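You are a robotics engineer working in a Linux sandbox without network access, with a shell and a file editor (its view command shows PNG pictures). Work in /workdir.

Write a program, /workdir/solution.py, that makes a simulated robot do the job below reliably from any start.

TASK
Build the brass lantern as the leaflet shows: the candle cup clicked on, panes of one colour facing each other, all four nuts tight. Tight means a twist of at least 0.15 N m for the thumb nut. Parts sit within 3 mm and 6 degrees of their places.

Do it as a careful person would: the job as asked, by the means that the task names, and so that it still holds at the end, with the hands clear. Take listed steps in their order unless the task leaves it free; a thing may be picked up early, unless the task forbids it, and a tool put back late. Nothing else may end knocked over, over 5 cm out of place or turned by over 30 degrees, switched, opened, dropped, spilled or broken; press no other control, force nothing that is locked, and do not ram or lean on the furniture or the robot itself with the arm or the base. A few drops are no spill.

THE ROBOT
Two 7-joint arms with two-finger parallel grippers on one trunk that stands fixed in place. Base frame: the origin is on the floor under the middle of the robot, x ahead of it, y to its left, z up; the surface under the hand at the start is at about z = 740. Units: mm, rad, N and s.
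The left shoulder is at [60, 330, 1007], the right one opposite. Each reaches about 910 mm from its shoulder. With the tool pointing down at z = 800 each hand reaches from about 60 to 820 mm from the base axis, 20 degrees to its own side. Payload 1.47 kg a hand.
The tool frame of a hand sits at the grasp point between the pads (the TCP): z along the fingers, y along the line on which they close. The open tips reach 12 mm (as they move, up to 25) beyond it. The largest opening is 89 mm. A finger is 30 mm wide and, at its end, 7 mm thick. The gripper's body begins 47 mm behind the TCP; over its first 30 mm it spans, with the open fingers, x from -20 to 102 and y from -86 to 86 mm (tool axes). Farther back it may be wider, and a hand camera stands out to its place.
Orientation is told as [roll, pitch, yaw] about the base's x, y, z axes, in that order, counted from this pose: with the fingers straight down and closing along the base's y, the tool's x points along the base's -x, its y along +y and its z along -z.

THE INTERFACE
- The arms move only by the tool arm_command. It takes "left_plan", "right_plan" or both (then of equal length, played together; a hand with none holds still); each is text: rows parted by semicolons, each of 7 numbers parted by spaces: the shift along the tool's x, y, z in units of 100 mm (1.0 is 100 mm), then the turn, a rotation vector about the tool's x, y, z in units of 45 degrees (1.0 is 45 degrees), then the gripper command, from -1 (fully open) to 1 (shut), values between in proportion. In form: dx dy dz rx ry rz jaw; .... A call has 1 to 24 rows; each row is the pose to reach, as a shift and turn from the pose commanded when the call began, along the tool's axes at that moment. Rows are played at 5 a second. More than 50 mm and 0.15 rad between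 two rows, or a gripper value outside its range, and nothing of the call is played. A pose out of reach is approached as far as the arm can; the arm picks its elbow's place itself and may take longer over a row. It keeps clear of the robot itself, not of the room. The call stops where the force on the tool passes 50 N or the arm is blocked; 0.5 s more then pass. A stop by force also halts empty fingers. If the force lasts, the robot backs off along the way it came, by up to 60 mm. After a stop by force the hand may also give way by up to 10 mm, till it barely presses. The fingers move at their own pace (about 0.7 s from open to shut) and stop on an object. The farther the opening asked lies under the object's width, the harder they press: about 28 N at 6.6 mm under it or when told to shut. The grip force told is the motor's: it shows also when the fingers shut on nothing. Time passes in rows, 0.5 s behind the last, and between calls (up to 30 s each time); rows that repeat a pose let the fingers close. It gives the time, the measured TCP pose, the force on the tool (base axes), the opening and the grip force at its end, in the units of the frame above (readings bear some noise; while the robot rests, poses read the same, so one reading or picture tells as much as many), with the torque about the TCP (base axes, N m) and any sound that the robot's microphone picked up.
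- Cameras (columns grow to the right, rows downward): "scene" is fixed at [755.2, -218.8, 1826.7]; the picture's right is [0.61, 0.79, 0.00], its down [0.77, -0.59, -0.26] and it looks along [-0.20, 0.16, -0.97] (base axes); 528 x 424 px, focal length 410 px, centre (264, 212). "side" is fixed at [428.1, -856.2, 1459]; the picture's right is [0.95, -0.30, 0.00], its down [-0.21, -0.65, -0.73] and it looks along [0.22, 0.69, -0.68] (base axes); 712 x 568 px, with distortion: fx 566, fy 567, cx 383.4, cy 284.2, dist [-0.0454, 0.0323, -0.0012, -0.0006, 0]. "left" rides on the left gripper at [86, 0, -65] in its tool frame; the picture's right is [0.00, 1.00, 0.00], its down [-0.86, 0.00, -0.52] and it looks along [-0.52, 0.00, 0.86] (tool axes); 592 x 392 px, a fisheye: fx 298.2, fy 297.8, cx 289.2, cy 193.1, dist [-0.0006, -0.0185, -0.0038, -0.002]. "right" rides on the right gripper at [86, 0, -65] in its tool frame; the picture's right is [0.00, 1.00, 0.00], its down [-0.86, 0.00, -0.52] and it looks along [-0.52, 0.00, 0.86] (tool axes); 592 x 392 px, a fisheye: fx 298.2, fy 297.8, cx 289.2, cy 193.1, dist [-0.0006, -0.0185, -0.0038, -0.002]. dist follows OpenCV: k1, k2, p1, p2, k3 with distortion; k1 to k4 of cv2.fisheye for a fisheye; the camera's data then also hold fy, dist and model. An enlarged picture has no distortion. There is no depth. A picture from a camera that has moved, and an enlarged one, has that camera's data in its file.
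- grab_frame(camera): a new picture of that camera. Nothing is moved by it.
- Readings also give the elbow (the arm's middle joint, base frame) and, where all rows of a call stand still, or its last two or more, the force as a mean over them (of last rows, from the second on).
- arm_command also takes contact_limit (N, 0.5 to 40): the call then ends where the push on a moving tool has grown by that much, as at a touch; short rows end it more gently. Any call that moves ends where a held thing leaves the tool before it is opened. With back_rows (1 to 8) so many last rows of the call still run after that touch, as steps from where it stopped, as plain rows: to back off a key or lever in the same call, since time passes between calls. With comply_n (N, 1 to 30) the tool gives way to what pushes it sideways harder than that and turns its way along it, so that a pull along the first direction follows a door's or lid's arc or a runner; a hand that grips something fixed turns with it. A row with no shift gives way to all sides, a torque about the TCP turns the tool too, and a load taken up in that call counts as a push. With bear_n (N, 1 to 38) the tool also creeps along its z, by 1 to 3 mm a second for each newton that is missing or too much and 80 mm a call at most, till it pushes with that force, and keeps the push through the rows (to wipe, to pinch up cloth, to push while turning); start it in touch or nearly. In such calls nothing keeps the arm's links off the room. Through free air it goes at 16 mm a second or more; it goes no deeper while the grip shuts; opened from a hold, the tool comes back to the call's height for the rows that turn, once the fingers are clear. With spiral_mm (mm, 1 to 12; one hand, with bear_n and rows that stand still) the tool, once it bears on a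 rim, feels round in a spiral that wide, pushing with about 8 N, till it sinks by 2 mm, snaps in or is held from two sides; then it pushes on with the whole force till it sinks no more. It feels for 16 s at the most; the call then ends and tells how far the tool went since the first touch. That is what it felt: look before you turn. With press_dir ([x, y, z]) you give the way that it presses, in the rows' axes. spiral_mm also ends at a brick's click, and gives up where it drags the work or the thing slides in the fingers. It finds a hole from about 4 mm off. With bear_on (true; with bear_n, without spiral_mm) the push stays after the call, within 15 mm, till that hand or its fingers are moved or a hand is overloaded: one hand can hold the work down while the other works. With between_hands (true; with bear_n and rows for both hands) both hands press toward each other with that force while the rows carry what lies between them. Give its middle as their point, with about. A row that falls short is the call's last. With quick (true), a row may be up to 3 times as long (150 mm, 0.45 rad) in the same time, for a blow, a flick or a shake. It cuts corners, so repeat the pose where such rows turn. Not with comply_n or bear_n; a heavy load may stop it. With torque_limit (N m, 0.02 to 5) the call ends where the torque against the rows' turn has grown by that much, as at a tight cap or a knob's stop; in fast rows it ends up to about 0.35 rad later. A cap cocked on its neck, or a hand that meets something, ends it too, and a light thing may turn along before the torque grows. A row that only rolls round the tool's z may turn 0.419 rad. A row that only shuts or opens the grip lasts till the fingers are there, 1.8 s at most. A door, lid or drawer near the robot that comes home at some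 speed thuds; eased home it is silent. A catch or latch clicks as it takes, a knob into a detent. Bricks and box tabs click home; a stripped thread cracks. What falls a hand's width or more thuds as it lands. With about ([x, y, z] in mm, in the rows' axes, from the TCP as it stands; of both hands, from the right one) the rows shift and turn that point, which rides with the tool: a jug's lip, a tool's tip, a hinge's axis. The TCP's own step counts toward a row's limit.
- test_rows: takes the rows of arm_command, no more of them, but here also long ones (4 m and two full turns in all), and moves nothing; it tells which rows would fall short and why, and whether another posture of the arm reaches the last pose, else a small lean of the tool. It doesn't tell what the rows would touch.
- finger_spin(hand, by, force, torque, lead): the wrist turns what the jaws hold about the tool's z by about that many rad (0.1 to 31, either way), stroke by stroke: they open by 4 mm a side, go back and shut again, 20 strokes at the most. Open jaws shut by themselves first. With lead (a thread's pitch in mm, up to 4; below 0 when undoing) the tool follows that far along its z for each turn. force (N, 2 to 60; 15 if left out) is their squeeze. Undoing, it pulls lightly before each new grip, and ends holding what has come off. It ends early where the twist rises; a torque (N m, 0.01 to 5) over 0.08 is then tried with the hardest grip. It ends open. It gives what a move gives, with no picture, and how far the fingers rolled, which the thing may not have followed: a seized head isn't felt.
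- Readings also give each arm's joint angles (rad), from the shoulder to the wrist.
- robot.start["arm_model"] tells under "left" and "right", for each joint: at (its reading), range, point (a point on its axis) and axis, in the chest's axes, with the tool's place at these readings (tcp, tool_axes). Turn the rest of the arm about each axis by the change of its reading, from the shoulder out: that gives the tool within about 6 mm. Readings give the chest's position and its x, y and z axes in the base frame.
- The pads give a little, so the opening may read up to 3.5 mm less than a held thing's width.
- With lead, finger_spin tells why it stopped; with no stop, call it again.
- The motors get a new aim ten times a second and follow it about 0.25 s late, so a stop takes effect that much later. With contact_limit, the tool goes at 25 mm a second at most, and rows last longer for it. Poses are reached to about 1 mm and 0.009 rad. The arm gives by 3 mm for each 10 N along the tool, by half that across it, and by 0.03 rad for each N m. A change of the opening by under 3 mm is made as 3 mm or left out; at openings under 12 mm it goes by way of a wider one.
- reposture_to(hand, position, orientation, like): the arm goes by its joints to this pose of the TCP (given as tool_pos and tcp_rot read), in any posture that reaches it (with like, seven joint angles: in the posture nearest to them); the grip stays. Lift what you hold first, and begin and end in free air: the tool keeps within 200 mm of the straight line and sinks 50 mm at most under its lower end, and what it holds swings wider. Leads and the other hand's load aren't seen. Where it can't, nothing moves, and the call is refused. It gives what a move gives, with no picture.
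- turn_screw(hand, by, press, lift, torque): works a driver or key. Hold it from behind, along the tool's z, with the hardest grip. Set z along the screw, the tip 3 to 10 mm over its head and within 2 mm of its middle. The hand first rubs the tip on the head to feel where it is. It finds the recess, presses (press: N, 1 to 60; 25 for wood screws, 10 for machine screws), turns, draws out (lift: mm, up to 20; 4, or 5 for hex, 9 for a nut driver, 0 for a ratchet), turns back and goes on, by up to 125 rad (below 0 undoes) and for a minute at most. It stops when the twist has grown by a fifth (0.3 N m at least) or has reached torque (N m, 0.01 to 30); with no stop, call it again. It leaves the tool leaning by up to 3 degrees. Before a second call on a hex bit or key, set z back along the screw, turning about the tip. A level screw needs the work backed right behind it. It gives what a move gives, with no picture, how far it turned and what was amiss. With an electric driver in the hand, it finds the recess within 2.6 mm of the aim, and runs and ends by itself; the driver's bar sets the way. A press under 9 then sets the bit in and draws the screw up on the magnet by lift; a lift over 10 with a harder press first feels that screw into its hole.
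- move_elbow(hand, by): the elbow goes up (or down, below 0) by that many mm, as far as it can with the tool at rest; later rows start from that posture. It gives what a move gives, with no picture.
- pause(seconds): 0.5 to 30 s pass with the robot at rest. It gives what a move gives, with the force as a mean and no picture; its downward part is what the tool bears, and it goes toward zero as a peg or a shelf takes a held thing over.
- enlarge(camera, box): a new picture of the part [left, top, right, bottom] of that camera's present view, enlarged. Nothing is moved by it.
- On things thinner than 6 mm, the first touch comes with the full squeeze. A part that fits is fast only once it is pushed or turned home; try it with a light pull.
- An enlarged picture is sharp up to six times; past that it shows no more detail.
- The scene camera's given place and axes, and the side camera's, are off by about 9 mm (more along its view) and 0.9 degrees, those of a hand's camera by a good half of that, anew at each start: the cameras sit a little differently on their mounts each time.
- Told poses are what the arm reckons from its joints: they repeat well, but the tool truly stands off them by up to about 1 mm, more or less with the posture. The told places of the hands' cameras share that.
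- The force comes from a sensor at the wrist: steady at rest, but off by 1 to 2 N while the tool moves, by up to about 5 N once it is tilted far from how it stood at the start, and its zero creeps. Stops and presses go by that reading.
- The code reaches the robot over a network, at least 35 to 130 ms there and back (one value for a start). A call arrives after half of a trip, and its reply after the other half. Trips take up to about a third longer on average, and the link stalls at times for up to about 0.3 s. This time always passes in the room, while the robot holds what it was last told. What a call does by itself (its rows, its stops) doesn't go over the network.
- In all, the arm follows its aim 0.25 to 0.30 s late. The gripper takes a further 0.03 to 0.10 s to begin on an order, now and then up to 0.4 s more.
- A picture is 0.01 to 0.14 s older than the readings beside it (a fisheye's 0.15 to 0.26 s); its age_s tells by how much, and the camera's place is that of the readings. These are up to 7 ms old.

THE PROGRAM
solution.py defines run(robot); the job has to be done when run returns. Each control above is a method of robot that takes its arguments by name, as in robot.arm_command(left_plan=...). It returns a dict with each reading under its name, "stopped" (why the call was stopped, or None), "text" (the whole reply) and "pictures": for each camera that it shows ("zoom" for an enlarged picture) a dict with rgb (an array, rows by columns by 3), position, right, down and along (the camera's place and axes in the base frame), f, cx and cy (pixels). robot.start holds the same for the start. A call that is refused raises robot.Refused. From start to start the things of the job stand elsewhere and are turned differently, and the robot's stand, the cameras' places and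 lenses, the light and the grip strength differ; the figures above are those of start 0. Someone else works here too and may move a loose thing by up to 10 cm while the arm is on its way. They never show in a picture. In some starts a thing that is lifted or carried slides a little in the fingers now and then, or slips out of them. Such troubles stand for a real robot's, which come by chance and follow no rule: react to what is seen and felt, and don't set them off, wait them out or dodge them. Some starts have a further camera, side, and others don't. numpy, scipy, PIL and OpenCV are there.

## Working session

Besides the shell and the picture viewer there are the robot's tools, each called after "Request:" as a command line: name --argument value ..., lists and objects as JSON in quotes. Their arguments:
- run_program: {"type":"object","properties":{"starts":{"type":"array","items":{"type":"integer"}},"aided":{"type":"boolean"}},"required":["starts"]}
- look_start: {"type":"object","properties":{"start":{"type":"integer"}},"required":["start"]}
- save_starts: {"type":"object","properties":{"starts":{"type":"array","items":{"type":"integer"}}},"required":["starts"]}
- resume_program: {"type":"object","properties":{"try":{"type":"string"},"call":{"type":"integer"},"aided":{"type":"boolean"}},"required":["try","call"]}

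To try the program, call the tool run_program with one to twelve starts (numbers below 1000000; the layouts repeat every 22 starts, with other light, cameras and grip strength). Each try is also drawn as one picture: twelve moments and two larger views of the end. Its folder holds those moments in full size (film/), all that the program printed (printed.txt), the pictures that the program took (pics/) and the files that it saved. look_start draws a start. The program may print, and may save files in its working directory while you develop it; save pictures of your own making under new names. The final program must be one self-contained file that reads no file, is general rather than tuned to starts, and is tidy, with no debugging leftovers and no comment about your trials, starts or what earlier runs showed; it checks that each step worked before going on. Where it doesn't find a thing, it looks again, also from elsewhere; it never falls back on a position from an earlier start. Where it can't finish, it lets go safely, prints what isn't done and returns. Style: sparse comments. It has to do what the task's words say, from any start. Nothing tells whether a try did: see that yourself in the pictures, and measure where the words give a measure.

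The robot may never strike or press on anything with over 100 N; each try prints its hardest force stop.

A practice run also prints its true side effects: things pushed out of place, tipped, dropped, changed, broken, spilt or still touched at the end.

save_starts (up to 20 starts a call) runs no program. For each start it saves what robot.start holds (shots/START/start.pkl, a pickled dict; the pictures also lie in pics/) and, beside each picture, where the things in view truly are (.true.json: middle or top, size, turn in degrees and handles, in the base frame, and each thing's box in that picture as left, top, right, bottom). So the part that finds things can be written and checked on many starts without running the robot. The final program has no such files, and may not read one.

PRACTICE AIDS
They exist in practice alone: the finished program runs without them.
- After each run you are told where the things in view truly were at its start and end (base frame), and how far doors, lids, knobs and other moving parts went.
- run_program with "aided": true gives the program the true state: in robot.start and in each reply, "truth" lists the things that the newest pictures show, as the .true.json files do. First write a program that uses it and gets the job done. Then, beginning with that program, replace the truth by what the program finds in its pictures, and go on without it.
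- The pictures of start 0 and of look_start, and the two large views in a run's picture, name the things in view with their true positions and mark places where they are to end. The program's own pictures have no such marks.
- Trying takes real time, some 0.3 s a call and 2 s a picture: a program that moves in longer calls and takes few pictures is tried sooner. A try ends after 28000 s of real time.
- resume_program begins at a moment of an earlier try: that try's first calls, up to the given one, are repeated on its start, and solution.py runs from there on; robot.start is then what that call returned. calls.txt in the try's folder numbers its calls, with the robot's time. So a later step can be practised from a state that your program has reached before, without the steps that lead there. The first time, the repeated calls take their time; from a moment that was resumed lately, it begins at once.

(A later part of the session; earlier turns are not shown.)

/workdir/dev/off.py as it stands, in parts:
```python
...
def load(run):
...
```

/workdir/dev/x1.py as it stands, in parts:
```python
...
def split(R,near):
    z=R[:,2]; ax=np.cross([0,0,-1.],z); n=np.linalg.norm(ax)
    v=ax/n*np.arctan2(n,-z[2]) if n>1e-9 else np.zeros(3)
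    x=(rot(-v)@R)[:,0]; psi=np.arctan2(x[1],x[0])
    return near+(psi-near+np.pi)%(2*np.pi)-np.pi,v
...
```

View /workdir/v/a.png

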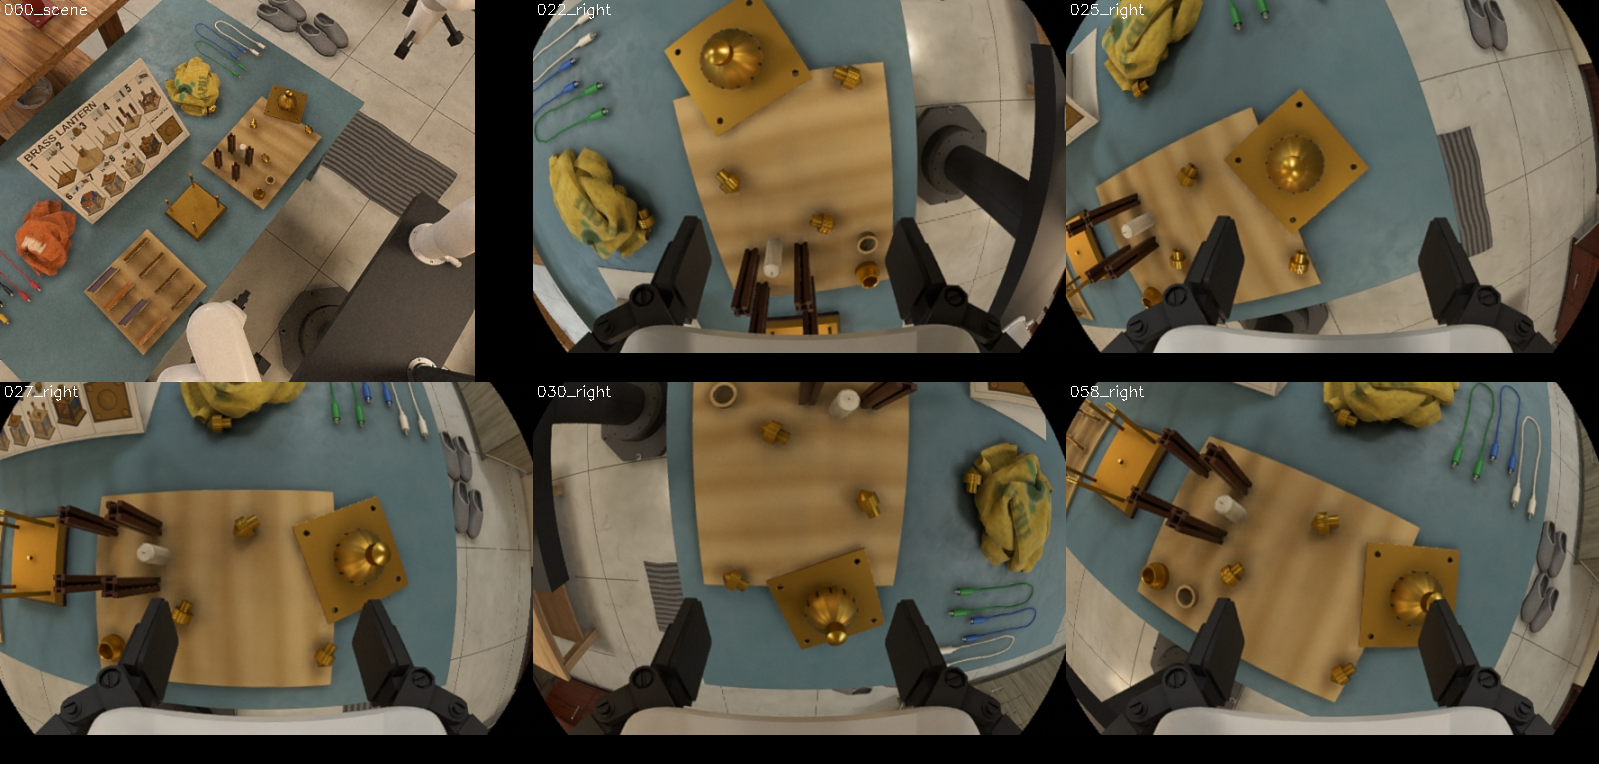

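```bash
cd /workdir; ls runs/013_start2/film runs/009_start2/film runs/006_start2/film; python3 - <<'E'
import cv2,glob,numpy as np
ims=[]
for f in ['runs/013_start2/pics/000_scene.png']+sorted(glob.glob('runs/013_start2/film/*'))[:3]+['shots/2/pics/'+sorted(x.split('/')[-1] for x in glob.glob('shots/2/pics/*scene.png'))[0]]+sorted(glob.glob('runs/006_start2/film/*'))[0:12:2]+sorted(glob.glob('runs/009_start2/film/*'))[3:4]:
    im=cv2.imread(f); print(f,im.shape); im=cv2.resize(im[40:240,160:380],None,fx=1.7,fy=1.7,interpolation=cv2.INTER_CUBIC); cv2.putText(im,f[5:],(2,12),0,.45,(255,255,255)); ims.append(im)
cv2.imwrite('v/a.png',np.vstack([np.hstack(ims[i:i+4]) for i in (0,4,8)]))
E
```

```text
runs/006_start2/film:
00_0s.png
01_5s.png
02_11s.png
03_17s.png
04_22s.png
05_27s.png
06_33s.png
07_39s.png
08_46s.png
09_52s.png
10_57s.png
11_57s.png

runs/009_start2/film:
00_0s.png
01_6s.png
02_17s.png
03_24s.png
04_30s.png
05_46s.png
06_54s.png
07_78s.png
08_83s.png
09_90s.png
10_101s.png
11_101s.png

runs/013_start2/film:
00_0s.png
01_24s.png
02_92s.png
03_123s.png
04_169s.png
05_251s.png
06_333s.png
07_464s.png
08_585s.png
09_722s.png
10_993s.png
11_1082s.png
runs/013_start2/pics/000_scene.png (424, 528, 3)
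runs/013_start2/film/00_0s.png (400, 640, 3)
runs/013_start2/film/01_24s.png (400, 640, 3)
runs/013_start2/film/02_92s.png (400, 640, 3)
shots/2/pics/000_scene.png (424, 528, 3)
runs/006_start2/film/00_0s.png (400, 640, 3)
runs/006_start2/film/02_11s.png (400, 640, 3)
runs/006_start2/film/04_22s.png (400, 640, 3)
runs/006_start2/film/06_33s.png (400, 640, 3)
runs/006_start2/film/08_46s.png (400, 640, 3)
runs/006_start2/film/10_57s.png (400, 640, 3)
runs/009_start2/film/03_24s.png (400, 640, 3)
```

View /workdir/v/a.png

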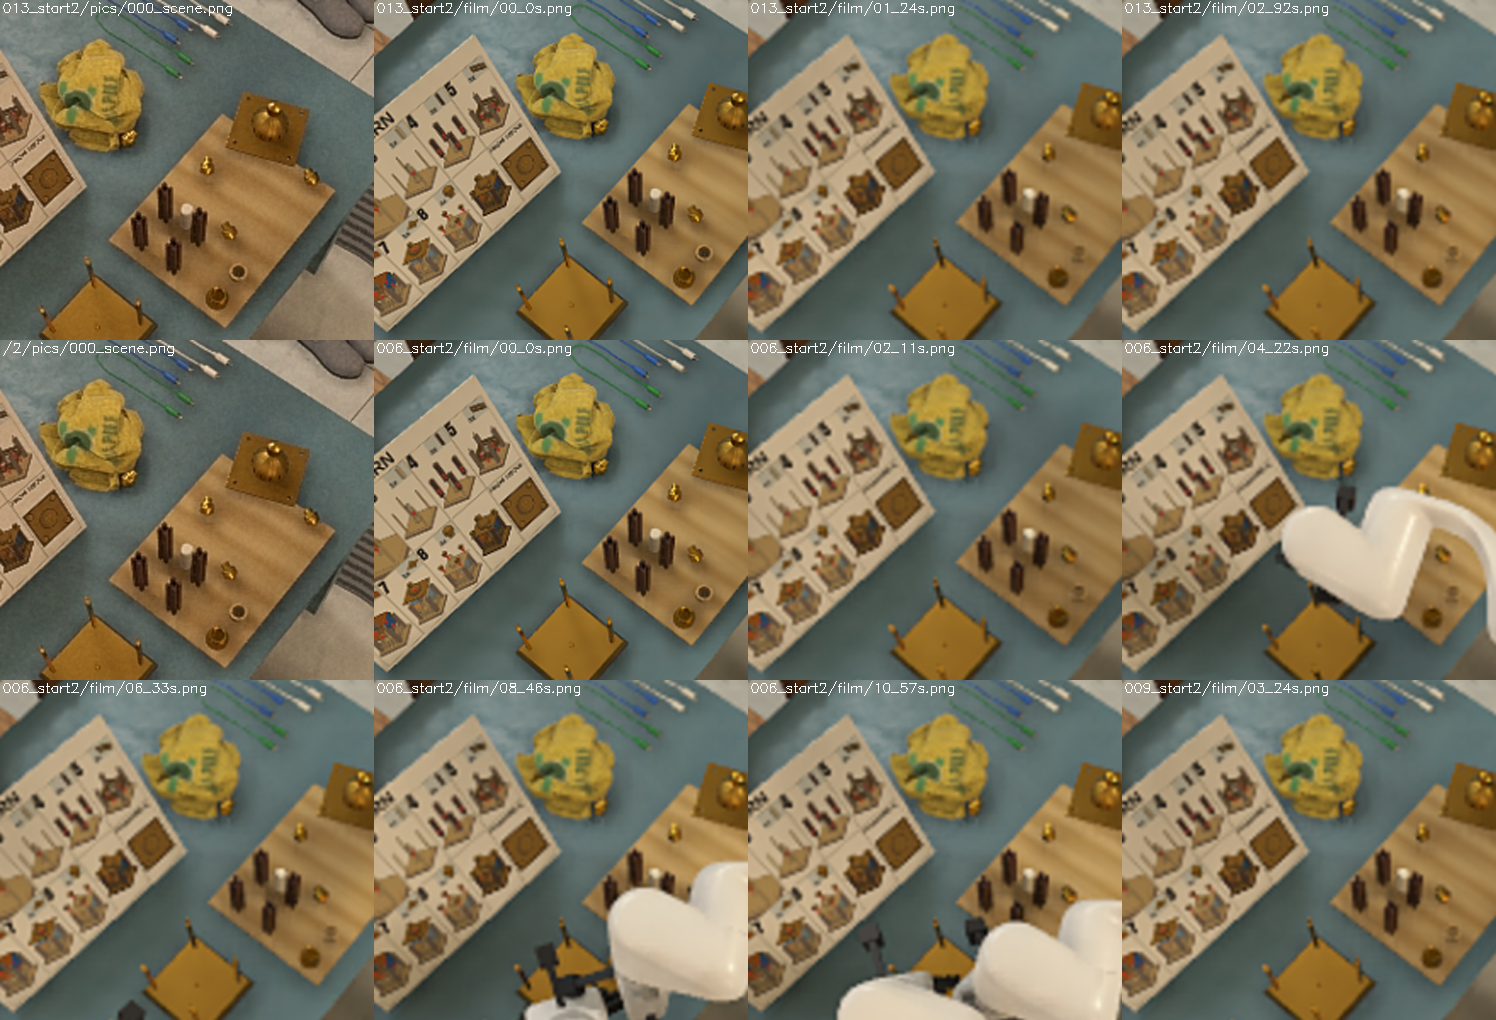

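```bash
cd /workdir; cat dev/ortho.py; python3 - <<'E'
import cv2,json,numpy as np
ims=[]
for s in range(20):
    d=json.load(open(f'shots/{s}/pics/000_scene.json')); im=cv2.imread(f'shots/{s}/pics/000_scene.png')
    Xg,Yg=np.meshgrid(np.arange(980,430,-2.0),np.arange(220,-760,-2.0),indexing='ij')
    P=np.dstack([Xg,Yg,0*Xg+755])-d['position']
    z=P@d['along']; u=P@d['right']/z*d['f']+d['cx']; v=P@d['down']/z*d['f']+d['cy']
    o=cv2.remap(im,u.astype(np.float32),v.astype(np.float32),cv2.INTER_CUBIC)
    cv2.putText(o,str(s),(3,18),0,.7,(255,255,255),2); ims.append(o)
cv2.imwrite('v/a.png',np.vstack([np.hstack(ims[i:i+4]) for i in range(0,20,4)]))
E
```

```text
import sys,pickle,numpy as np,cv2
sys.path.insert(0,'dev')
from cam import *
ims=[]
for n in range(20):
    s=pickle.load(open(f'shots/{n}/start.pkl','rb'))
    c=Cam(s['pictures']['scene'])
    im=c.plane([0,0,745],[0,-1,0],[-1,0,0],(-520,720),(-950,-440),2.4,grid=100)
    cv2.putText(im,str(n),(5,200),0,.8,(255,255,255),2)
    ims.append(im)
tile(ims,4,'v/a.png')
```

View /workdir/v/a.png

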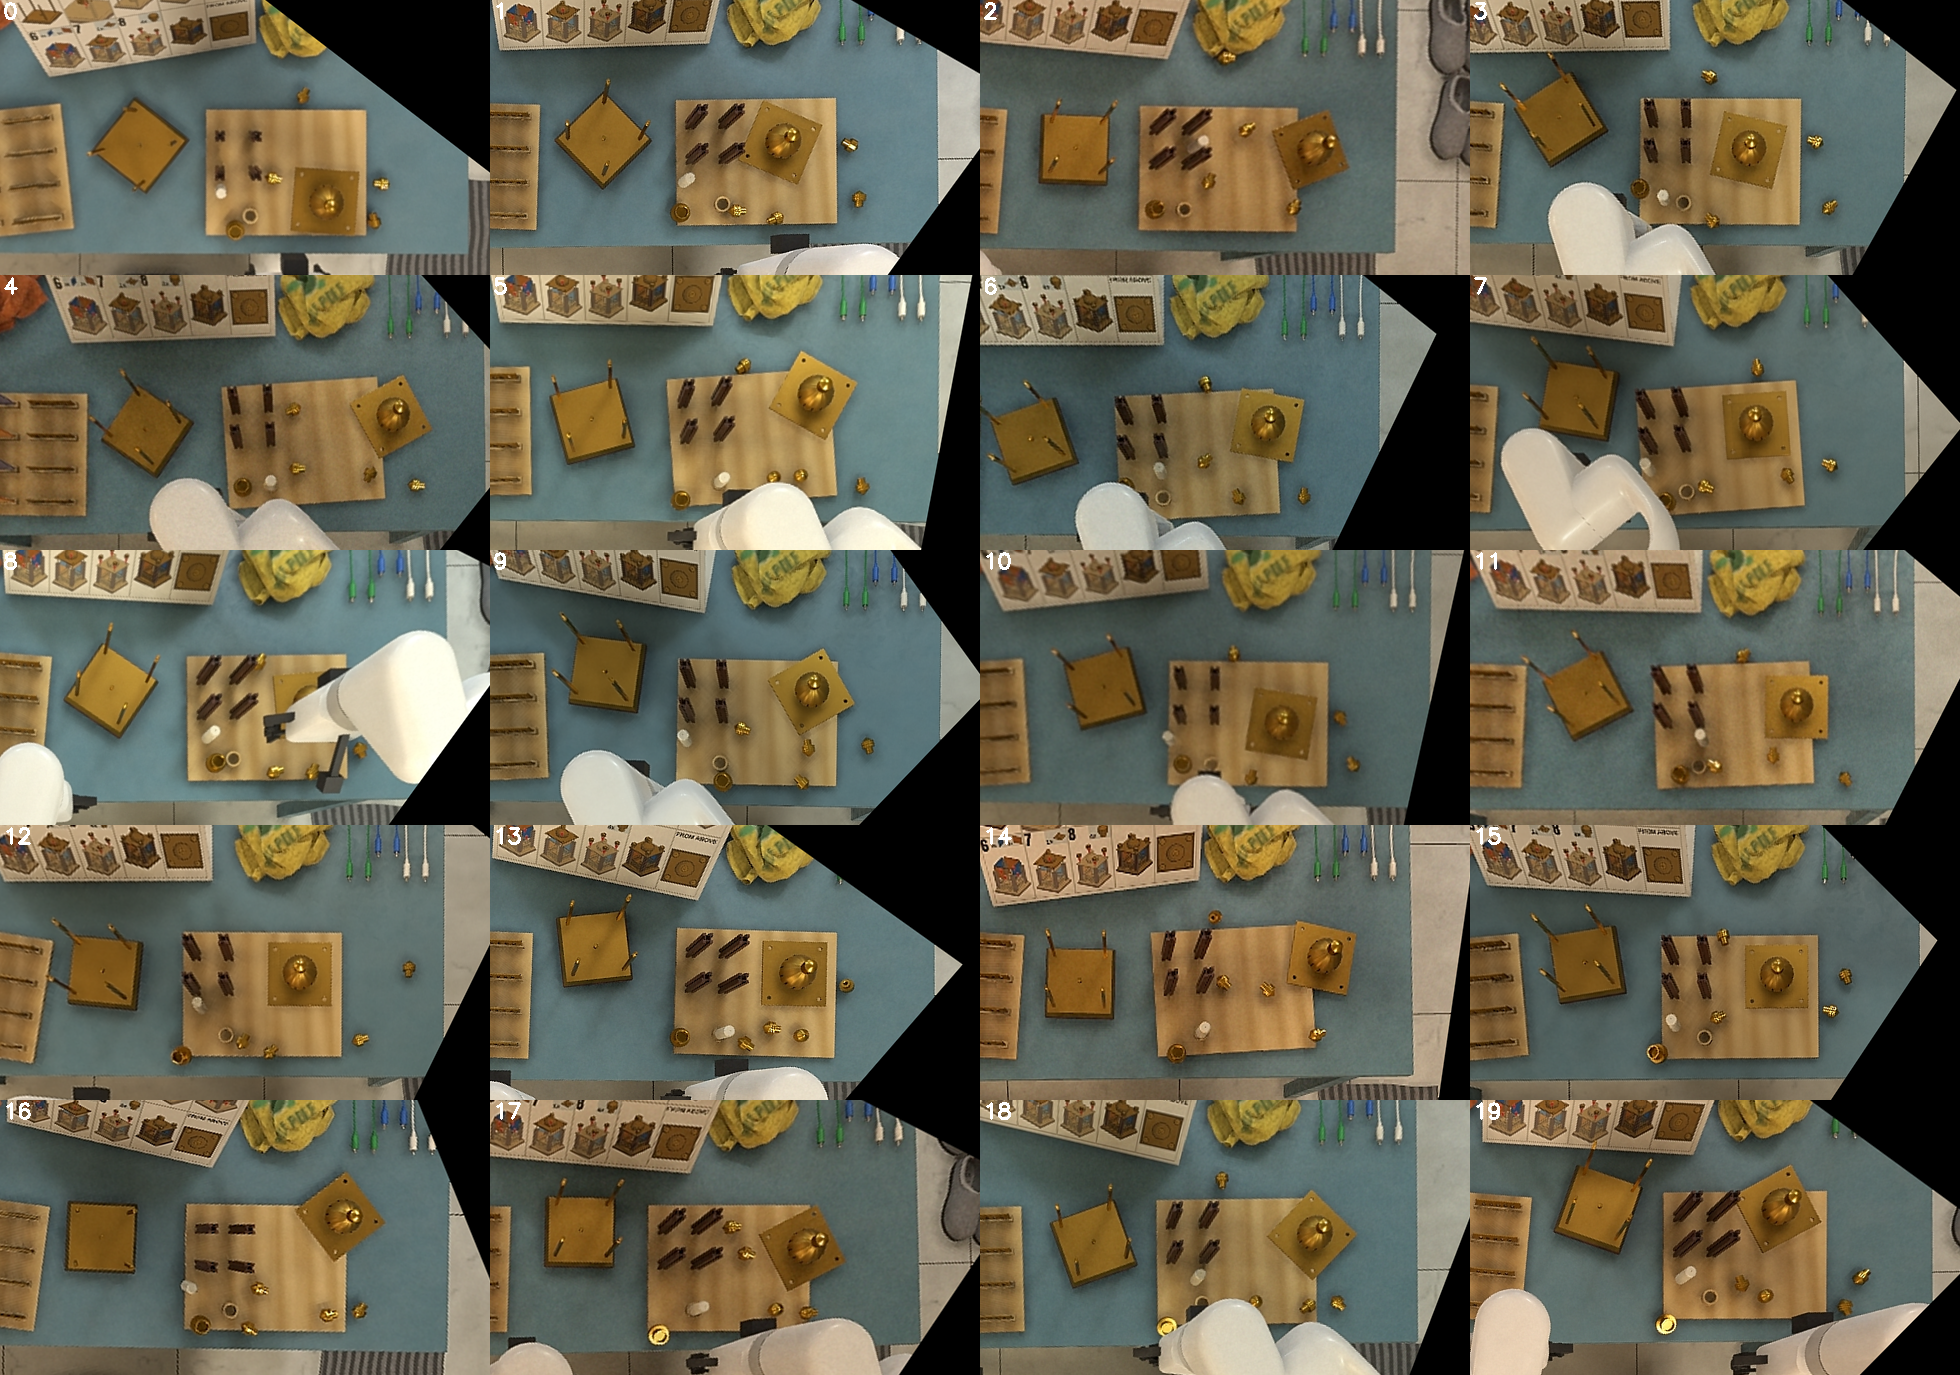

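```bash
cd /workdir; awk '/STEP 6/,/MISHAP 389/' runs/013_start2/log.txt | cut -c1-250 | grep -v "^    P \(pane\|post\|board\|rack\|roof\|cand\|cup\|foot\|nut\)" | head -70; echo ...; awk '/MISHAP 439/,/MISHAP 468/' runs/013_start2/log.txt | cut -c1-250 | grep -v "^    P \(pane\|post\|board\|rack\|roof\|cand\|cup\|foot\|nut\)" | tail -32
```

```text
STEP 6 fit_on ('panel', 'brass')
=== saved fit6 call 361 time 796.4 real 1285
  plan left panel [537.9, 249.4, 768.0] ('cost 0.08', '[0.0, 0.0, 48.6] R[0.0, 180.0, 0.0]', 19, 'pick', [223.49, 0.74, -1.47, 0.0], [-0.05, 0.01, -1.0], 'place', [171.14, 0.78, -1.26, 0.0], [0.0, 0.0, -1.0]) 0.0s
  plan right panel [537.9, 249.4, 768.0] None 0.3s
  #362 801s/1289 r arm_c n16  -> [349.0, -439.0, 1021.7] F[0.8, -0.4, -0.3] T[0.06, 0.16, 0.0] op34.0/0.0 q[-0.1, 1.3, 0.3] 
  #363 804s/1293 l arm_c n13  -> [482.3, 259.0, 937.4] F[-0.3, 0.2, -0.2] T[-0.03, -0.05, -0.03] op18.4/0.1 q[0.1, 0.7, -0.7] 
  #364 807s/1296 l arm_c n13  -> [538.4, 249.5, 856.0] F[-0.5, 0.4, 0.0] T[-0.06, -0.08, -0.01] op18.9/0.0 q[0.0, 0.8, -1.5] 
  sight panel [538.4, 249.2, 749.7] R[0.1, 0.7, 86.1] scores [0.78] truth d[-0.4, 0.3, 0.7] yaw -94.0 tilt 0 z[749.0, 785.0]
  #366 809s/1299 l arm_c n2  -> [539.4, 249.3, 840.1] F[-0.2, 0.0, -0.1] T[0.02, -0.04, -0.01] op18.9/0.0 q[0.0, 0.8, -1.5] 
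  #367 811s/1302 l arm_c n8 {'contact_limit': 4} -> [540.3, 250.1, 799.6] F[-0.3, 0.2, -0.4] T[-0.03, -0.05, -0.01] op18.4/0.2 q[0.1, 0.7, -1.5] 
  feel -> 0.0 3.0s
  #368 812s/1303 l arm_c n1  -> [540.2, 250.1, 799.6] F[-0.9, 0.1, 0.0] T[-0.01, -0.02, 0.03] op3.2/25.2 q[0.1, 0.7, -1.5] 
  take -> ('left', '[-0.0, 0.0, 48.6] R[0.0, 180.0, 0.0]') 18.8s
  #369 814s/1305 l arm_c n3  -> [539.7, 249.5, 835.3] F[-0.2, 0.4, -1.2] T[-0.06, -0.03, -0.01] op3.2/25.1 q[0.0, 0.7, -1.5] 
  #370 817s/1311 l arm_c n14  -> [519.7, 25.7, 952.8] F[-0.3, 0.2, -0.9] T[-0.02, -0.05, -0.02] op1.5/23.9 q[-0.0, 1.1, -1.2] 
MISHAP 370 try 1 the panel slipped out of the fingers
=== saved m370 call 370 time 817.2 real 1311
  #371 818s/1313 l arm_c n1  -> [519.7, 25.7, 952.9] F[-0.1, 0.2, -0.4] T[-0.02, -0.02, -0.02] op18.9/0.1 q[-0.0, 1.1, -1.2] 
  #372 820s/1314 l arm_c n4  -> [519.6, 26.0, 980.1] F[-0.1, -0.1, -0.2] T[0.02, -0.02, -0.02] op18.9/0.1 q[-0.0, 1.2, -1.2] 
  #373 822s/1317 l arm_c n8  -> [491.9, -3.1, 989.8] F[-0.1, 0.1, -0.4] T[-0.02, -0.01, -0.01] op88.7/0.0 q[0.0, 1.2, -1.7] 
  #375 826s/1322 l arm_c n15  -> [522.6, 17.5, 974.0] F[-0.3, -0.1, -0.1] T[0.04, -0.05, -0.02] op88.7/0.1 q[0.2, 0.9, -0.8] 
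  #377 830s/1328 l arm_c n16  -> [528.6, 25.6, 994.7] F[0.0, 0.1, -0.2] T[-0.02, 0.0, -0.02] op88.7/0.1 q[-0.2, 0.9, 0.8] 
  #379 833s/1334 l arm_c n15  -> [534.8, 61.3, 930.8] F[-0.4, 0.1, 0.3] T[-0.02, -0.06, -0.01] op88.7/0.1 q[-0.0, 1.1, 1.7] 
=== saved reg380 call 380 time 833.2 real 1335
  lantern [569.7, 11.8, 740.3] R[0.1, -0.0, 73.9] score 0.48 step [-0.5, -1.8, 2.3] [0.05, -0.05, -0.31] truth d[-1.8, 0.8, -2.0] yaw 74.0 tilt 0 z[740.0, 892.0]
  register post 1.5s
    missing []
  plan left panel [510.7, 28.2, 758.3] None 0.9s
  plan right panel [510.7, 28.2, 758.3] None 0.3s
  !! take the panel can't be taken to its place
  plan left panel [510.7, 28.2, 758.3] None 0.9s
  plan right panel [510.7, 28.2, 758.3] None 0.1s
  plan left panel [510.7, 28.2, 758.3] None 0.0s
  plan right panel [510.7, 28.2, 758.3] None 0.3s
  plan left panel [510.7, 28.2, 758.3] None 0.9s
  plan right panel [510.7, 28.2, 758.3] None 0.0s
  plan left panel [510.7, 28.2, 758.3] None 0.9s
  plan right panel [510.7, 28.2, 758.3] None 0.0s
  plan left panel [510.7, 28.2, 758.3] None 0.9s
  plan right panel [510.7, 28.2, 758.3] None 0.0s
  plan left panel [510.7, 28.2, 758.3] None 0.0s
  plan right panel [510.7, 28.2, 758.3] None 0.0s
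  plan left panel [510.7, 28.2, 758.3] None 0.0s
  plan right panel [510.7, 28.2, 758.3] None 0.0s
  plan left panel [510.7, 28.2, 758.3] None 0.0s
  plan right panel [510.7, 28.2, 758.3] None 0.0s
  plan left panel [510.7, 28.2, 758.3] None 0.0s
  plan right panel [510.7, 28.2, 758.3] None 0.0s
  plan left panel [510.7, 28.2, 758.3] None 0.0s
  plan right panel [510.7, 28.2, 758.3] None 0.0s
  !! take the panel can't be gripped
MISHAP 380 try 2 the panel can't be gripped
=== saved m380 call 380 time 833.2 real 1342
  #381 844s/1352 l arm_c n18  -> [506.4, 27.3, 941.6] F[-0.3, 0.3, -0.2] T[-0.03, -0.05, -0.02] op88.7/0.0 q[-0.0, 1.1, -0.2] 
  #382 848s/1357 l arm_c n17  -> [482.8, 0.2, 950.3] F[-0.3, 0.4, -0.6] T[-0.06, -0.04, -0.01] op88.7/0.1 q[0.0, 1.1, -1.7] 
  #384 852s/1362 l arm_c n15  -> [513.2, 19.8, 934.3] F[-0.7, 0.1, -0.2] T[-0.01, -0.11, -0.02] op88.7/0.1 q[0.2, 0.8, -0.8] 
  #386 856s/1368 l arm_c n16  -> [519.1, 27.6, 934.7] F[-0.4, 0.2, -0.6] T[-0.04, -0.08, -0.03] op88.7/0.0 q[-0.2, 0.8, 0.8] 
  #388 860s/1373 l arm_c n15  -> [525.7, 63.4, 910.4] F[-0.2, 0.2, -0.4] T[-0.03, -0.04, -0.01] op88.7/0.1 q[-0.1, 1.0, 1.7] 
=== saved reg389 call 389 time 859.6 real 1374
  lantern [569.6, 11.8, 740.2] R[0.0, -0.0, 74.0] score 0.48 step [-0.0, 0.2, -0.1] [0.03, -0.02, 0.09] truth d[-0.2, -0.3, 0.3] yaw 74.0 tilt 0 z[740.0, 892.0]
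  register post 1.2s
    missing []
  plan left panel [512.3, 29.7, 758.3] None 0.9s
  plan right panel [512.3, 29.7, 758.3] None 0.3s
  !! take the panel can't be taken to its place
  plan left panel [512.3, 29.7, 758.3] None 0.9s
  plan right panel [512.3, 29.7, 758.3] None 0.1s
  plan left panel [512.3, 29.7, 758.3] None 0.0s
  plan right panel [512.3, 29.7, 758.3] None 0.3s
  plan left panel [512.3, 29.7, 758.3] None 0.9s
...
  register post 1.3s
    missing []
  plan left panel [605.2, 244.9, 767.6] ('cost 0.13', '[-1.7, 0.0, 48.5] R[0.0, 175.0, -0.0]', 19, 'pick', [176.68, 0.73, -1.32, 0.17], [0.04, 0.1, -0.99], 'place', [161.08, 0.84, -1.16, 0.11], [0.02, 0.08, -1.0]) 0.0s
  plan right panel [605.2, 244.9, 767.6] None 0.2s
  #450 1030s/1623 l arm_c n16  -> [575.0, 168.1, 935.2] F[-0.2, 0.2, -0.7] T[-0.02, -0.03, 0.0] op19.2/0.1 q[-0.2, 1.1, -0.0] 
  #451 1034s/1627 l arm_c n16  -> [606.0, 238.0, 855.8] F[-0.4, 0.0, -0.3] T[0.02, -0.06, -0.01] op19.2/0.0 q[-0.4, 1.0, -1.2] 
  sight panel [605.1, 243.8, 750.2] R[-0.9, -0.0, 86.0] scores [0.81] truth d[-0.1, -1.0, 1.2] yaw -94.0 tilt 0 z[749.0, 785.0]
  #453 1035s/1630 l arm_c n2  -> [605.2, 238.5, 840.9] F[-0.6, -0.2, -0.6] T[0.04, -0.09, -0.01] op19.2/0.0 q[-0.4, 0.9, -1.2] 
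  #454 1038s/1634 l arm_c n8 {'contact_limit': 4} -> [606.2, 241.9, 801.6] F[-0.6, 0.2, -0.6] T[-0.02, -0.08, -0.01] op19.2/0.0 q[-0.5, 0.8, -1.2] 
  feel -> 0.0 3.1s
  #455 1039s/1635 l arm_c n1  -> [606.1, 241.9, 801.6] F[-0.8, 0.2, -0.6] T[0.0, -0.06, 0.0] op3.2/25.7 q[-0.5, 0.8, -1.2] 
  take -> ('left', '[2.5, 0.0, 48.5] R[-0.0, -175.0, 0.0]') 17.9s
  #456 1040s/1638 l arm_c n3  -> [606.5, 241.8, 836.6] F[-0.4, -0.2, -1.0] T[0.03, -0.07, -0.01] op3.2/24.7 q[-0.4, 0.9, -1.2] 
  #457 1043s/1644 l arm_c n14  -> [520.4, 22.8, 955.2] F[-0.4, 0.1, -1.1] T[0.0, -0.06, -0.01] op3.2/25.7 q[-0.3, 1.2, -1.0] 
  #459 1047s/1652 r arm_c n15  -> [614.3, -286.0, 1039.4] F[0.8, -0.4, -0.5] T[0.11, 0.17, 0.03] op34.0/0.0 q[0.7, 1.2, -0.7] 
  lantern [569.9, 12.0, 740.4] R[-0.0, -0.0, 74.0] score 0.61 step [0.3, 0.0, 0.3] [-0.03, -0.0, 0.06] truth d[-0.2, -0.3, 0.1] yaw 74.0 tilt 0 z[740.0, 892.0]
  lantern [568.9, 13.7, 738.1] R[0.1, -0.2, 74.0] score 0.61 step [1.2, 1.5, -2.3] [-0.04, -0.15, 0.02] truth d[-0.1, 0.0, 0.4] yaw 74.0 tilt 0 z[740.0, 892.0]
  load score 0.51 step [-1.25, 0.09, 1.83] [0.04, 0.34, -0.14] doubt [0.17, 0.07, 0.14] [0.22, 0.23, 0.11]
  #461 1049s/1657 l arm_c n3  -> [520.3, 22.3, 932.1] F[-0.5, 0.0, -1.0] T[0.0, -0.07, 0.0] op3.2/25.4 q[-0.4, 1.2, -1.0] 
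  #462 1054s/1670 l arm_c n8 {'contact_limit': 12} -> [521.4, 22.4, 852.5] F[-0.6, -0.6, 0.1] T[0.03, -0.06, -0.01] op3.2/25.7 q[-0.5, 1.0, -0.9] ['stopped in row 8']
  feel -> 33.905379146540206 12.5s
  #463 1055s/1673 l arm_c n1 {'contact_limit': 12} -> [521.6, 22.9, 852.4] F[-0.4, 0.0, 0.3] T[-0.07, -0.04, -0.01] op3.2/25.2 q[-0.5, 1.0, -0.9] ['stopped in row 1']
  feel -> 33.7994824554077 2.8s
  #464 1056s/1676 l arm_c n1 {'contact_limit': 12} -> [521.9, 22.6, 852.4] F[-0.6, 0.0, 0.0] T[0.01, -0.08, 0.0] op3.2/25.3 q[-0.5, 1.0, -0.9] ['stopped in row 1']
  feel -> 33.80316913375266 3.0s
  lower -> 37.80316913375266 18.3s
  #465 1057s/1678 l arm_c n1  -> [520.4, 22.8, 852.2] F[-0.5, 0.1, -0.3] T[-0.01, -0.08, -0.01] op18.9/0.0 q[-0.5, 1.0, -0.9] 
  #466 1059s/1681 l arm_c n6  -> [521.4, 22.4, 933.0] F[-0.7, 0.2, -0.4] T[-0.01, -0.11, -0.01] op18.9/0.1 q[-0.4, 1.2, -1.0] 
  lantern [570.1, 12.4, 740.3] R[0.0, 0.0, 74.0] score 0.59 step [0.4, -0.2, -0.1] [0.04, -0.01, 0.0] truth d[-0.1, 0.0, 0.4] yaw 74.0 tilt 0 z[740.0, 892.0]
  lantern [568.9, 13.9, 738.1] R[0.0, -0.1, 74.1] score 0.61 step [1.4, 1.5, -2.3] [-0.05, -0.13, 0.06] truth d[-0.1, 0.0, 0.4] yaw 74.0 tilt 0 z[740.0, 892.0]
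  confirm panel [0.28, 0.34, 0.17, 0.26, 0.16, 0.18, 0.5, 0.51] best 0.51 [-0.1, -0.0, 35.0] R[0.0, -0.1, -0.6] n [49, 195] truth d[-0.2, -0.3, -0.6] yaw -106.0 tilt 1 z[800.0, 836.0]
MISHAP 468 try 9 the panel is not home
```

```bash
cd /workdir; awk '/STEP 0 secure/,/STEP 0 fetch/' runs/013_start0/log.txt | cut -c1-230 | grep -v "^  #" | grep -v "None 0.[0-4]s" | head -60; echo; awk '/STEP 14/,/STEP 15/' runs/013_start3/log.txt | cut -c1-230 | tail -36
```

```text
STEP 0 secure_nuts ()
=== saved sec0 call 26 time 65.1 real 127
  plan left nut [634.5, -331.5, 761.5] None 0.5s
  plan right nut [634.5, -331.5, 761.5] None 5.0s
  plan right nut [634.5, -331.5, 761.5] None 4.9s
  plan right nut [634.5, -331.5, 761.5] None 4.9s
  plan right nut [634.5, -331.5, 761.5] None 4.8s
  plan right nut [634.5, -331.5, 761.5] None 4.8s
  plan right nut [634.5, -331.5, 761.5] ('cost 0.29', '[0.0, 21.7, 14.2] R[61.9, 61.9, -73.7]', 40.8, 'pick', [155.44, 0.74, -1.52, 0.25], [0.03, 0.16, -0.99], 'place', [82.83, 0.99, -1.14, 0.2], [-0.03, 0.17, -0.98]) 0.5s
  sight nut [628.6, -347.8, 762.2] R[12.1, 121.8, 121.0] scores [0.55, 0.55, 0.55, 0.28] 
  feel -> 0.0 3.9s
  take -> ('right', '[17.7, -0.0, 18.9] R[-61.9, -61.9, 73.7]') 67.1s
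  load score 0.55 step [-1.51, 0.02, 0.65] [0.0, 0.01, -0.07] doubt [0.25, 0.06, 0.23] [0.0, 0.37, 0.24]
  feel -> 4.924089761527432 2.3s
  plan right nut [685.9, -378.7, 762.3] None 6.4s
  plan right nut [685.9, -378.7, 762.3] None 6.3s
  plan right nut [685.9, -378.7, 762.3] None 6.0s
  plan right nut [685.9, -378.7, 762.3] None 6.5s
  plan right nut [685.9, -378.7, 762.3] None 9.0s
  plan right nut [685.9, -378.7, 762.3] ('cost 0.22', '[0.0, 19.0, 18.0] R[69.3, 69.3, -69.3]', 40.8, 'pick', [96.74, 0.88, -1.31, 0.0], [-0.0, -0.0, -1.0], 'place', [97.16, 0.88, -1.31, 0.0], [0.0, 0.0, -1.0]) 0.3s
  sight nut [689.1, -395.1, 762.1] R[11.5, -121.8, -121.4] scores [0.55, 0.56, 0.56, 0.29] 
  feel -> 0.0 2.2s
  take -> ('right', '[18.0, 0.0, 19.0] R[-69.3, -69.3, 69.3]') 73.3s
  load score 0.62 step [-0.81, 0.02, 0.34] [0.0, 0.05, -0.06] doubt [0.24, 0.06, 0.21] [0.0, 0.39, 0.25]
  feel -> 4.524686318758713 3.9s
  plan right nut [686.2, -378.0, 761.9] None 5.9s
  plan right nut [686.2, -378.0, 761.9] None 5.7s
  plan right nut [686.2, -378.0, 761.9] None 7.3s
  plan right nut [686.2, -378.0, 761.9] None 6.7s
  plan right nut [686.2, -378.0, 761.9] None 5.5s
  plan right nut [686.2, -378.0, 761.9] ('cost 0.22', '[0.0, 19.0, 18.0] R[69.3, 69.3, -69.3]', 40.8, 'pick', [97.46, 0.88, -1.32, 0.0], [0.0, -0.0, -1.0], 'place', [97.16, 0.88, -1.31, 0.0], [0.0, 0.0, -1.0]) 0.2s
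  sight nut [688.9, -395.0, 762.5] R[11.2, -122.1, -121.5] scores [0.54, 0.55, 0.55, 0.29] 
  feel -> 0.0 2.3s
  take -> ('right', '[18.0, 0.0, 19.0] R[-69.3, -69.3, 69.3]') 64.8s
  load score 0.61 step [-0.55, 0.06, 0.69] [0.0, 0.27, 0.1] doubt [0.24, 0.06, 0.22] [0.0, 0.38, 0.25]
  feel -> 4.578970924387077 3.7s
  plan right nut [685.5, -377.4, 761.9] None 6.4s
  plan right nut [685.5, -377.4, 761.9] None 6.2s
  plan right nut [685.5, -377.4, 761.9] None 5.7s
  plan right nut [685.5, -377.4, 761.9] None 4.3s
  plan right nut [685.5, -377.4, 761.9] None 3.3s
  plan right nut [685.5, -377.4, 761.9] ('cost 0.22', '[0.0, 19.0, 18.0] R[69.3, 69.3, -69.3]', 40.8, 'pick', [96.71, 0.89, -1.31, 0.0], [-0.0, 0.0, -1.0], 'place', [97.16, 0.88, -1.31, 0.0], [0.0, 0.0, -1.0]) 0.1s
  sight nut [688.7, -394.0, 762.1] R[11.1, -122.0, -121.3] scores [0.56, 0.56, 0.56, 0.31] 
  feel -> 0.0 3.6s
  take -> ('right', '[18.0, 0.0, 19.0] R[-69.3, -69.3, 69.3]') 59.6s
  load score 0.61 step [-0.68, 0.06, -0.08] [0.0, -0.05, 0.05] doubt [0.24, 0.06, 0.22] [0.0, 0.39, 0.25]
  feel -> 4.54218303191118 5.5s
  plan right nut [686.5, -378.8, 761.9] None 3.4s
  plan right nut [686.5, -378.8, 761.9] None 3.5s
  plan right nut [686.5, -378.8, 761.9] None 3.4s
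  plan right nut [686.5, -378.8, 761.9] None 3.3s
  plan right nut [686.5, -378.8, 761.9] None 3.1s
  plan right nut [686.5, -378.8, 761.9] ('cost 0.22', '[0.0, 19.0, 18.0] R[69.3, 69.3, -69.3]', 40.8, 'pick', [98.31, 0.87, -1.3, 0.0], [0.01, 0.0, -1.0], 'place', [97.16, 0.88, -1.31, 0.0], [0.0, 0.0, -1.0]) 0.1s
  sight nut [689.2, -395.9, 762.2] R[11.4, -122.0, -121.4] scores [0.55, 0.55, 0.55, 0.3] 
  feel -> 0.0 3.6s
  take -> ('right', '[18.0, 0.0, 19.0] R[-69.3, -69.3, 69.3]') 40.9s
  load score 0.62 step [-0.34, 0.05, 0.09] [0.0, 0.02, 0.0] doubt [0.24, 0.06, 0.22] [0.0, 0.39, 0.25]
  feel -> 4.673947335437838 3.4s
  plan right nut [685.6, -377.3, 762.0] None 3.7s
  plan right nut [685.6, -377.3, 762.0] None 3.5s

  #295 556s/1029 l arm_c n16  -> [350.0, 439.4, 1017.9] F[0.1, 0.3, -0.3] T[-0.07, 0.02, 0.0] op18.8/0.0 q[-0.5, 1.5, 0.6] 
  #296 559s/1032 r arm_c n9  -> [666.7, -318.0, 877.8] F[0.3, 0.1, 0.1] T[-0.02, 0.04, -0.02] op40.3/0.0 q[-0.0, 1.0, 0.2] 
  sight roof [666.2, -315.8, 749.4] R[0.3, -0.2, 77.3] scores [0.73] truth d[-0.8, -0.0, 0.4] yaw 167.0 tilt 0 z[749.0, 823.0]
  #298 560s/1035 r arm_c n2  -> [665.3, -317.1, 862.2] F[0.2, 0.2, 0.0] T[-0.05, 0.04, -0.02] op40.3/0.0 q[-0.0, 1.0, 0.3] 
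  #299 563s/1038 r arm_c n8 {'contact_limit': 4} -> [665.5, -317.7, 822.9] F[0.2, 0.0, 0.0] T[-0.01, 0.03, -0.03] op40.3/0.1 q[-0.0, 0.9, 0.3] 
  feel -> 0.0 2.6s
  #300 564s/1039 r arm_c n1  -> [665.5, -317.1, 823.3] F[0.4, 1.8, 0.3] T[0.0, -0.05, -0.03] op24.1/25.8 q[-0.0, 0.9, 0.3] 
  take -> ('right', '[-0.0, -0.0, 74.0] R[127.3, -127.3, 0.0]') 14.0s
  #301 565s/1041 r arm_c n3  -> [665.4, -317.6, 857.2] F[0.5, 0.0, -2.7] T[0.01, 0.08, -0.02] op24.1/25.9 q[-0.0, 1.0, 0.3] 
  #302 570s/1047 r arm_c n17  -> [570.6, 23.4, 979.3] F[0.1, 0.3, -2.6] T[-0.06, 0.0, -0.02] op24.1/26.3 q[-0.2, 1.3, -0.0] 
  #304 572s/1053 l arm_c n10  -> [458.7, 304.8, 1037.8] F[-0.1, 0.2, -0.5] T[-0.05, -0.02, -0.03] op18.8/0.1 q[-0.4, 0.8, 0.6] 
  load score 0.76 step [0.08, 0.1, -0.62] [0.04, 0.14, -0.39] doubt [0.09, 0.07, 0.09] [0.06, 0.09, 0.05]
  lantern [568.1, 22.7, 739.6] R[-0.0, 0.2, 41.6] score 0.58 step [-1.0, 0.2, -1.0] [0.04, 0.21, -0.04] truth d[1.2, 0.4, 0.6] yaw -138.0 tilt 0 z[740.0, 892.0]
  #306 574s/1057 r arm_c n2  -> [570.3, 22.9, 970.8] F[0.3, 0.1, -2.7] T[-0.05, 0.04, -0.02] op24.1/26.3 q[-0.2, 1.3, -0.0] 
  #307 576s/1061 r arm_c n6 {'contact_limit': 12} -> [569.5, 23.1, 965.6] F[-0.2, -0.3, -2.3] T[-0.01, 0.1, 0.01] op24.1/26.0 q[-0.2, 1.3, -0.0] ['stopped in row 6']
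  feel -> 14.754969577277983 4.6s
  lower -> 18.754969577277983 4.6s
MISHAP 307 try 1 the roof didn't go in
=== saved m307 call 307 time 575.7 real 1061
  #308 577s/1064 r arm_c n3  -> [569.9, 22.6, 979.7] F[0.3, 0.0, -2.6] T[0.0, 0.04, -0.03] op24.1/26.2 q[-0.2, 1.3, -0.0] 
  plan right roof [569.9, 22.4, 943.3] ('cost 0.00', '[0.1, 0.0, 73.4] R[-126.8, 127.7, 0.2]', 40, 'pick', [60.52, 1.34, 0.1, 0.0], [-0.0, -0.01, -1.0], 'place', [72.8, 1.25, 0.11, 0.0], [-0.0, -0.0, -1.0]) 0.0s
  take -> ('right', '[0.2, 0.1, 73.4] R[126.8, -127.7, -0.2]') 0.0s
  #309 579s/1066 r arm_c n5  -> [568.6, 22.7, 979.3] F[0.4, 0.0, -2.6] T[-0.01, 0.05, -0.02] op24.1/26.0 q[-0.2, 1.3, -0.0] 
  load score 0.75 step [-0.04, 0.04, -0.16] [0.34, -0.09, -0.05] doubt [0.09, 0.07, 0.09] [0.06, 0.09, 0.05]
  lantern [568.4, 22.5, 740.1] R[0.0, 0.1, 41.5] score 0.58 step [-0.1, -0.4, 0.6] [0.07, 0.12, -0.02] truth d[0.3, -0.1, -0.4] yaw -138.0 tilt 0 z[740.0, 892.0]
  #312 580s/1071 r arm_c n2  -> [568.7, 23.0, 972.3] F[0.2, 0.0, -2.5] T[-0.01, 0.02, -0.02] op24.1/25.8 q[-0.2, 1.3, -0.0] 
  #313 582s/1075 r arm_c n6 {'contact_limit': 12} -> [568.3, 22.6, 951.6] F[0.1, 0.4, -2.4] T[0.0, 0.07, -0.04] op24.1/26.1 q[-0.2, 1.3, -0.0] 
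  feel -> 0.0 4.1s
  #314 584s/1080 r arm_c n4 {'contact_limit': 5} -> [568.8, 22.8, 948.1] F[0.3, 0.0, -2.2] T[0.07, 0.05, -0.03] op24.1/26.6 q[-0.2, 1.2, -0.0] ['stopped in row 4']
  feel -> 5.710455425837769 4.3s
  lower -> 0.7104554258377691 8.4s
  #315 585s/1082 r arm_c n1  -> [568.4, 22.0, 947.9] F[0.1, 0.1, -0.1] T[-0.02, 0.01, -0.02] op39.9/0.1 q[-0.2, 1.2, -0.0] 
  #316 586s/1083 r arm_c n4  -> [568.7, 22.0, 986.7] F[0.3, 0.0, -0.1] T[-0.01, 0.03, -0.02] op39.9/0.0 q[-0.2, 1.3, -0.0] 
  lantern [570.4, 23.6, 740.3] R[-0.1, -0.1, 41.7] score 0.62 step [1.9, -0.3, 0.2] [-0.1, -0.11, 0.22] truth d[0.6, -0.5, 0.1] yaw -138.0 tilt 0 z[740.0, 892.0]
  confirm roof [0.76] best 0.76 [-0.5, -0.9, 0.8] R[-0.1, 0.1, 0.1] n [406] truth d[-0.3, -0.2, 0.9] yaw -138.0 tilt 0 z[874.0, 948.0]
STEP 15 fit_on ('nut', 'brass')
```

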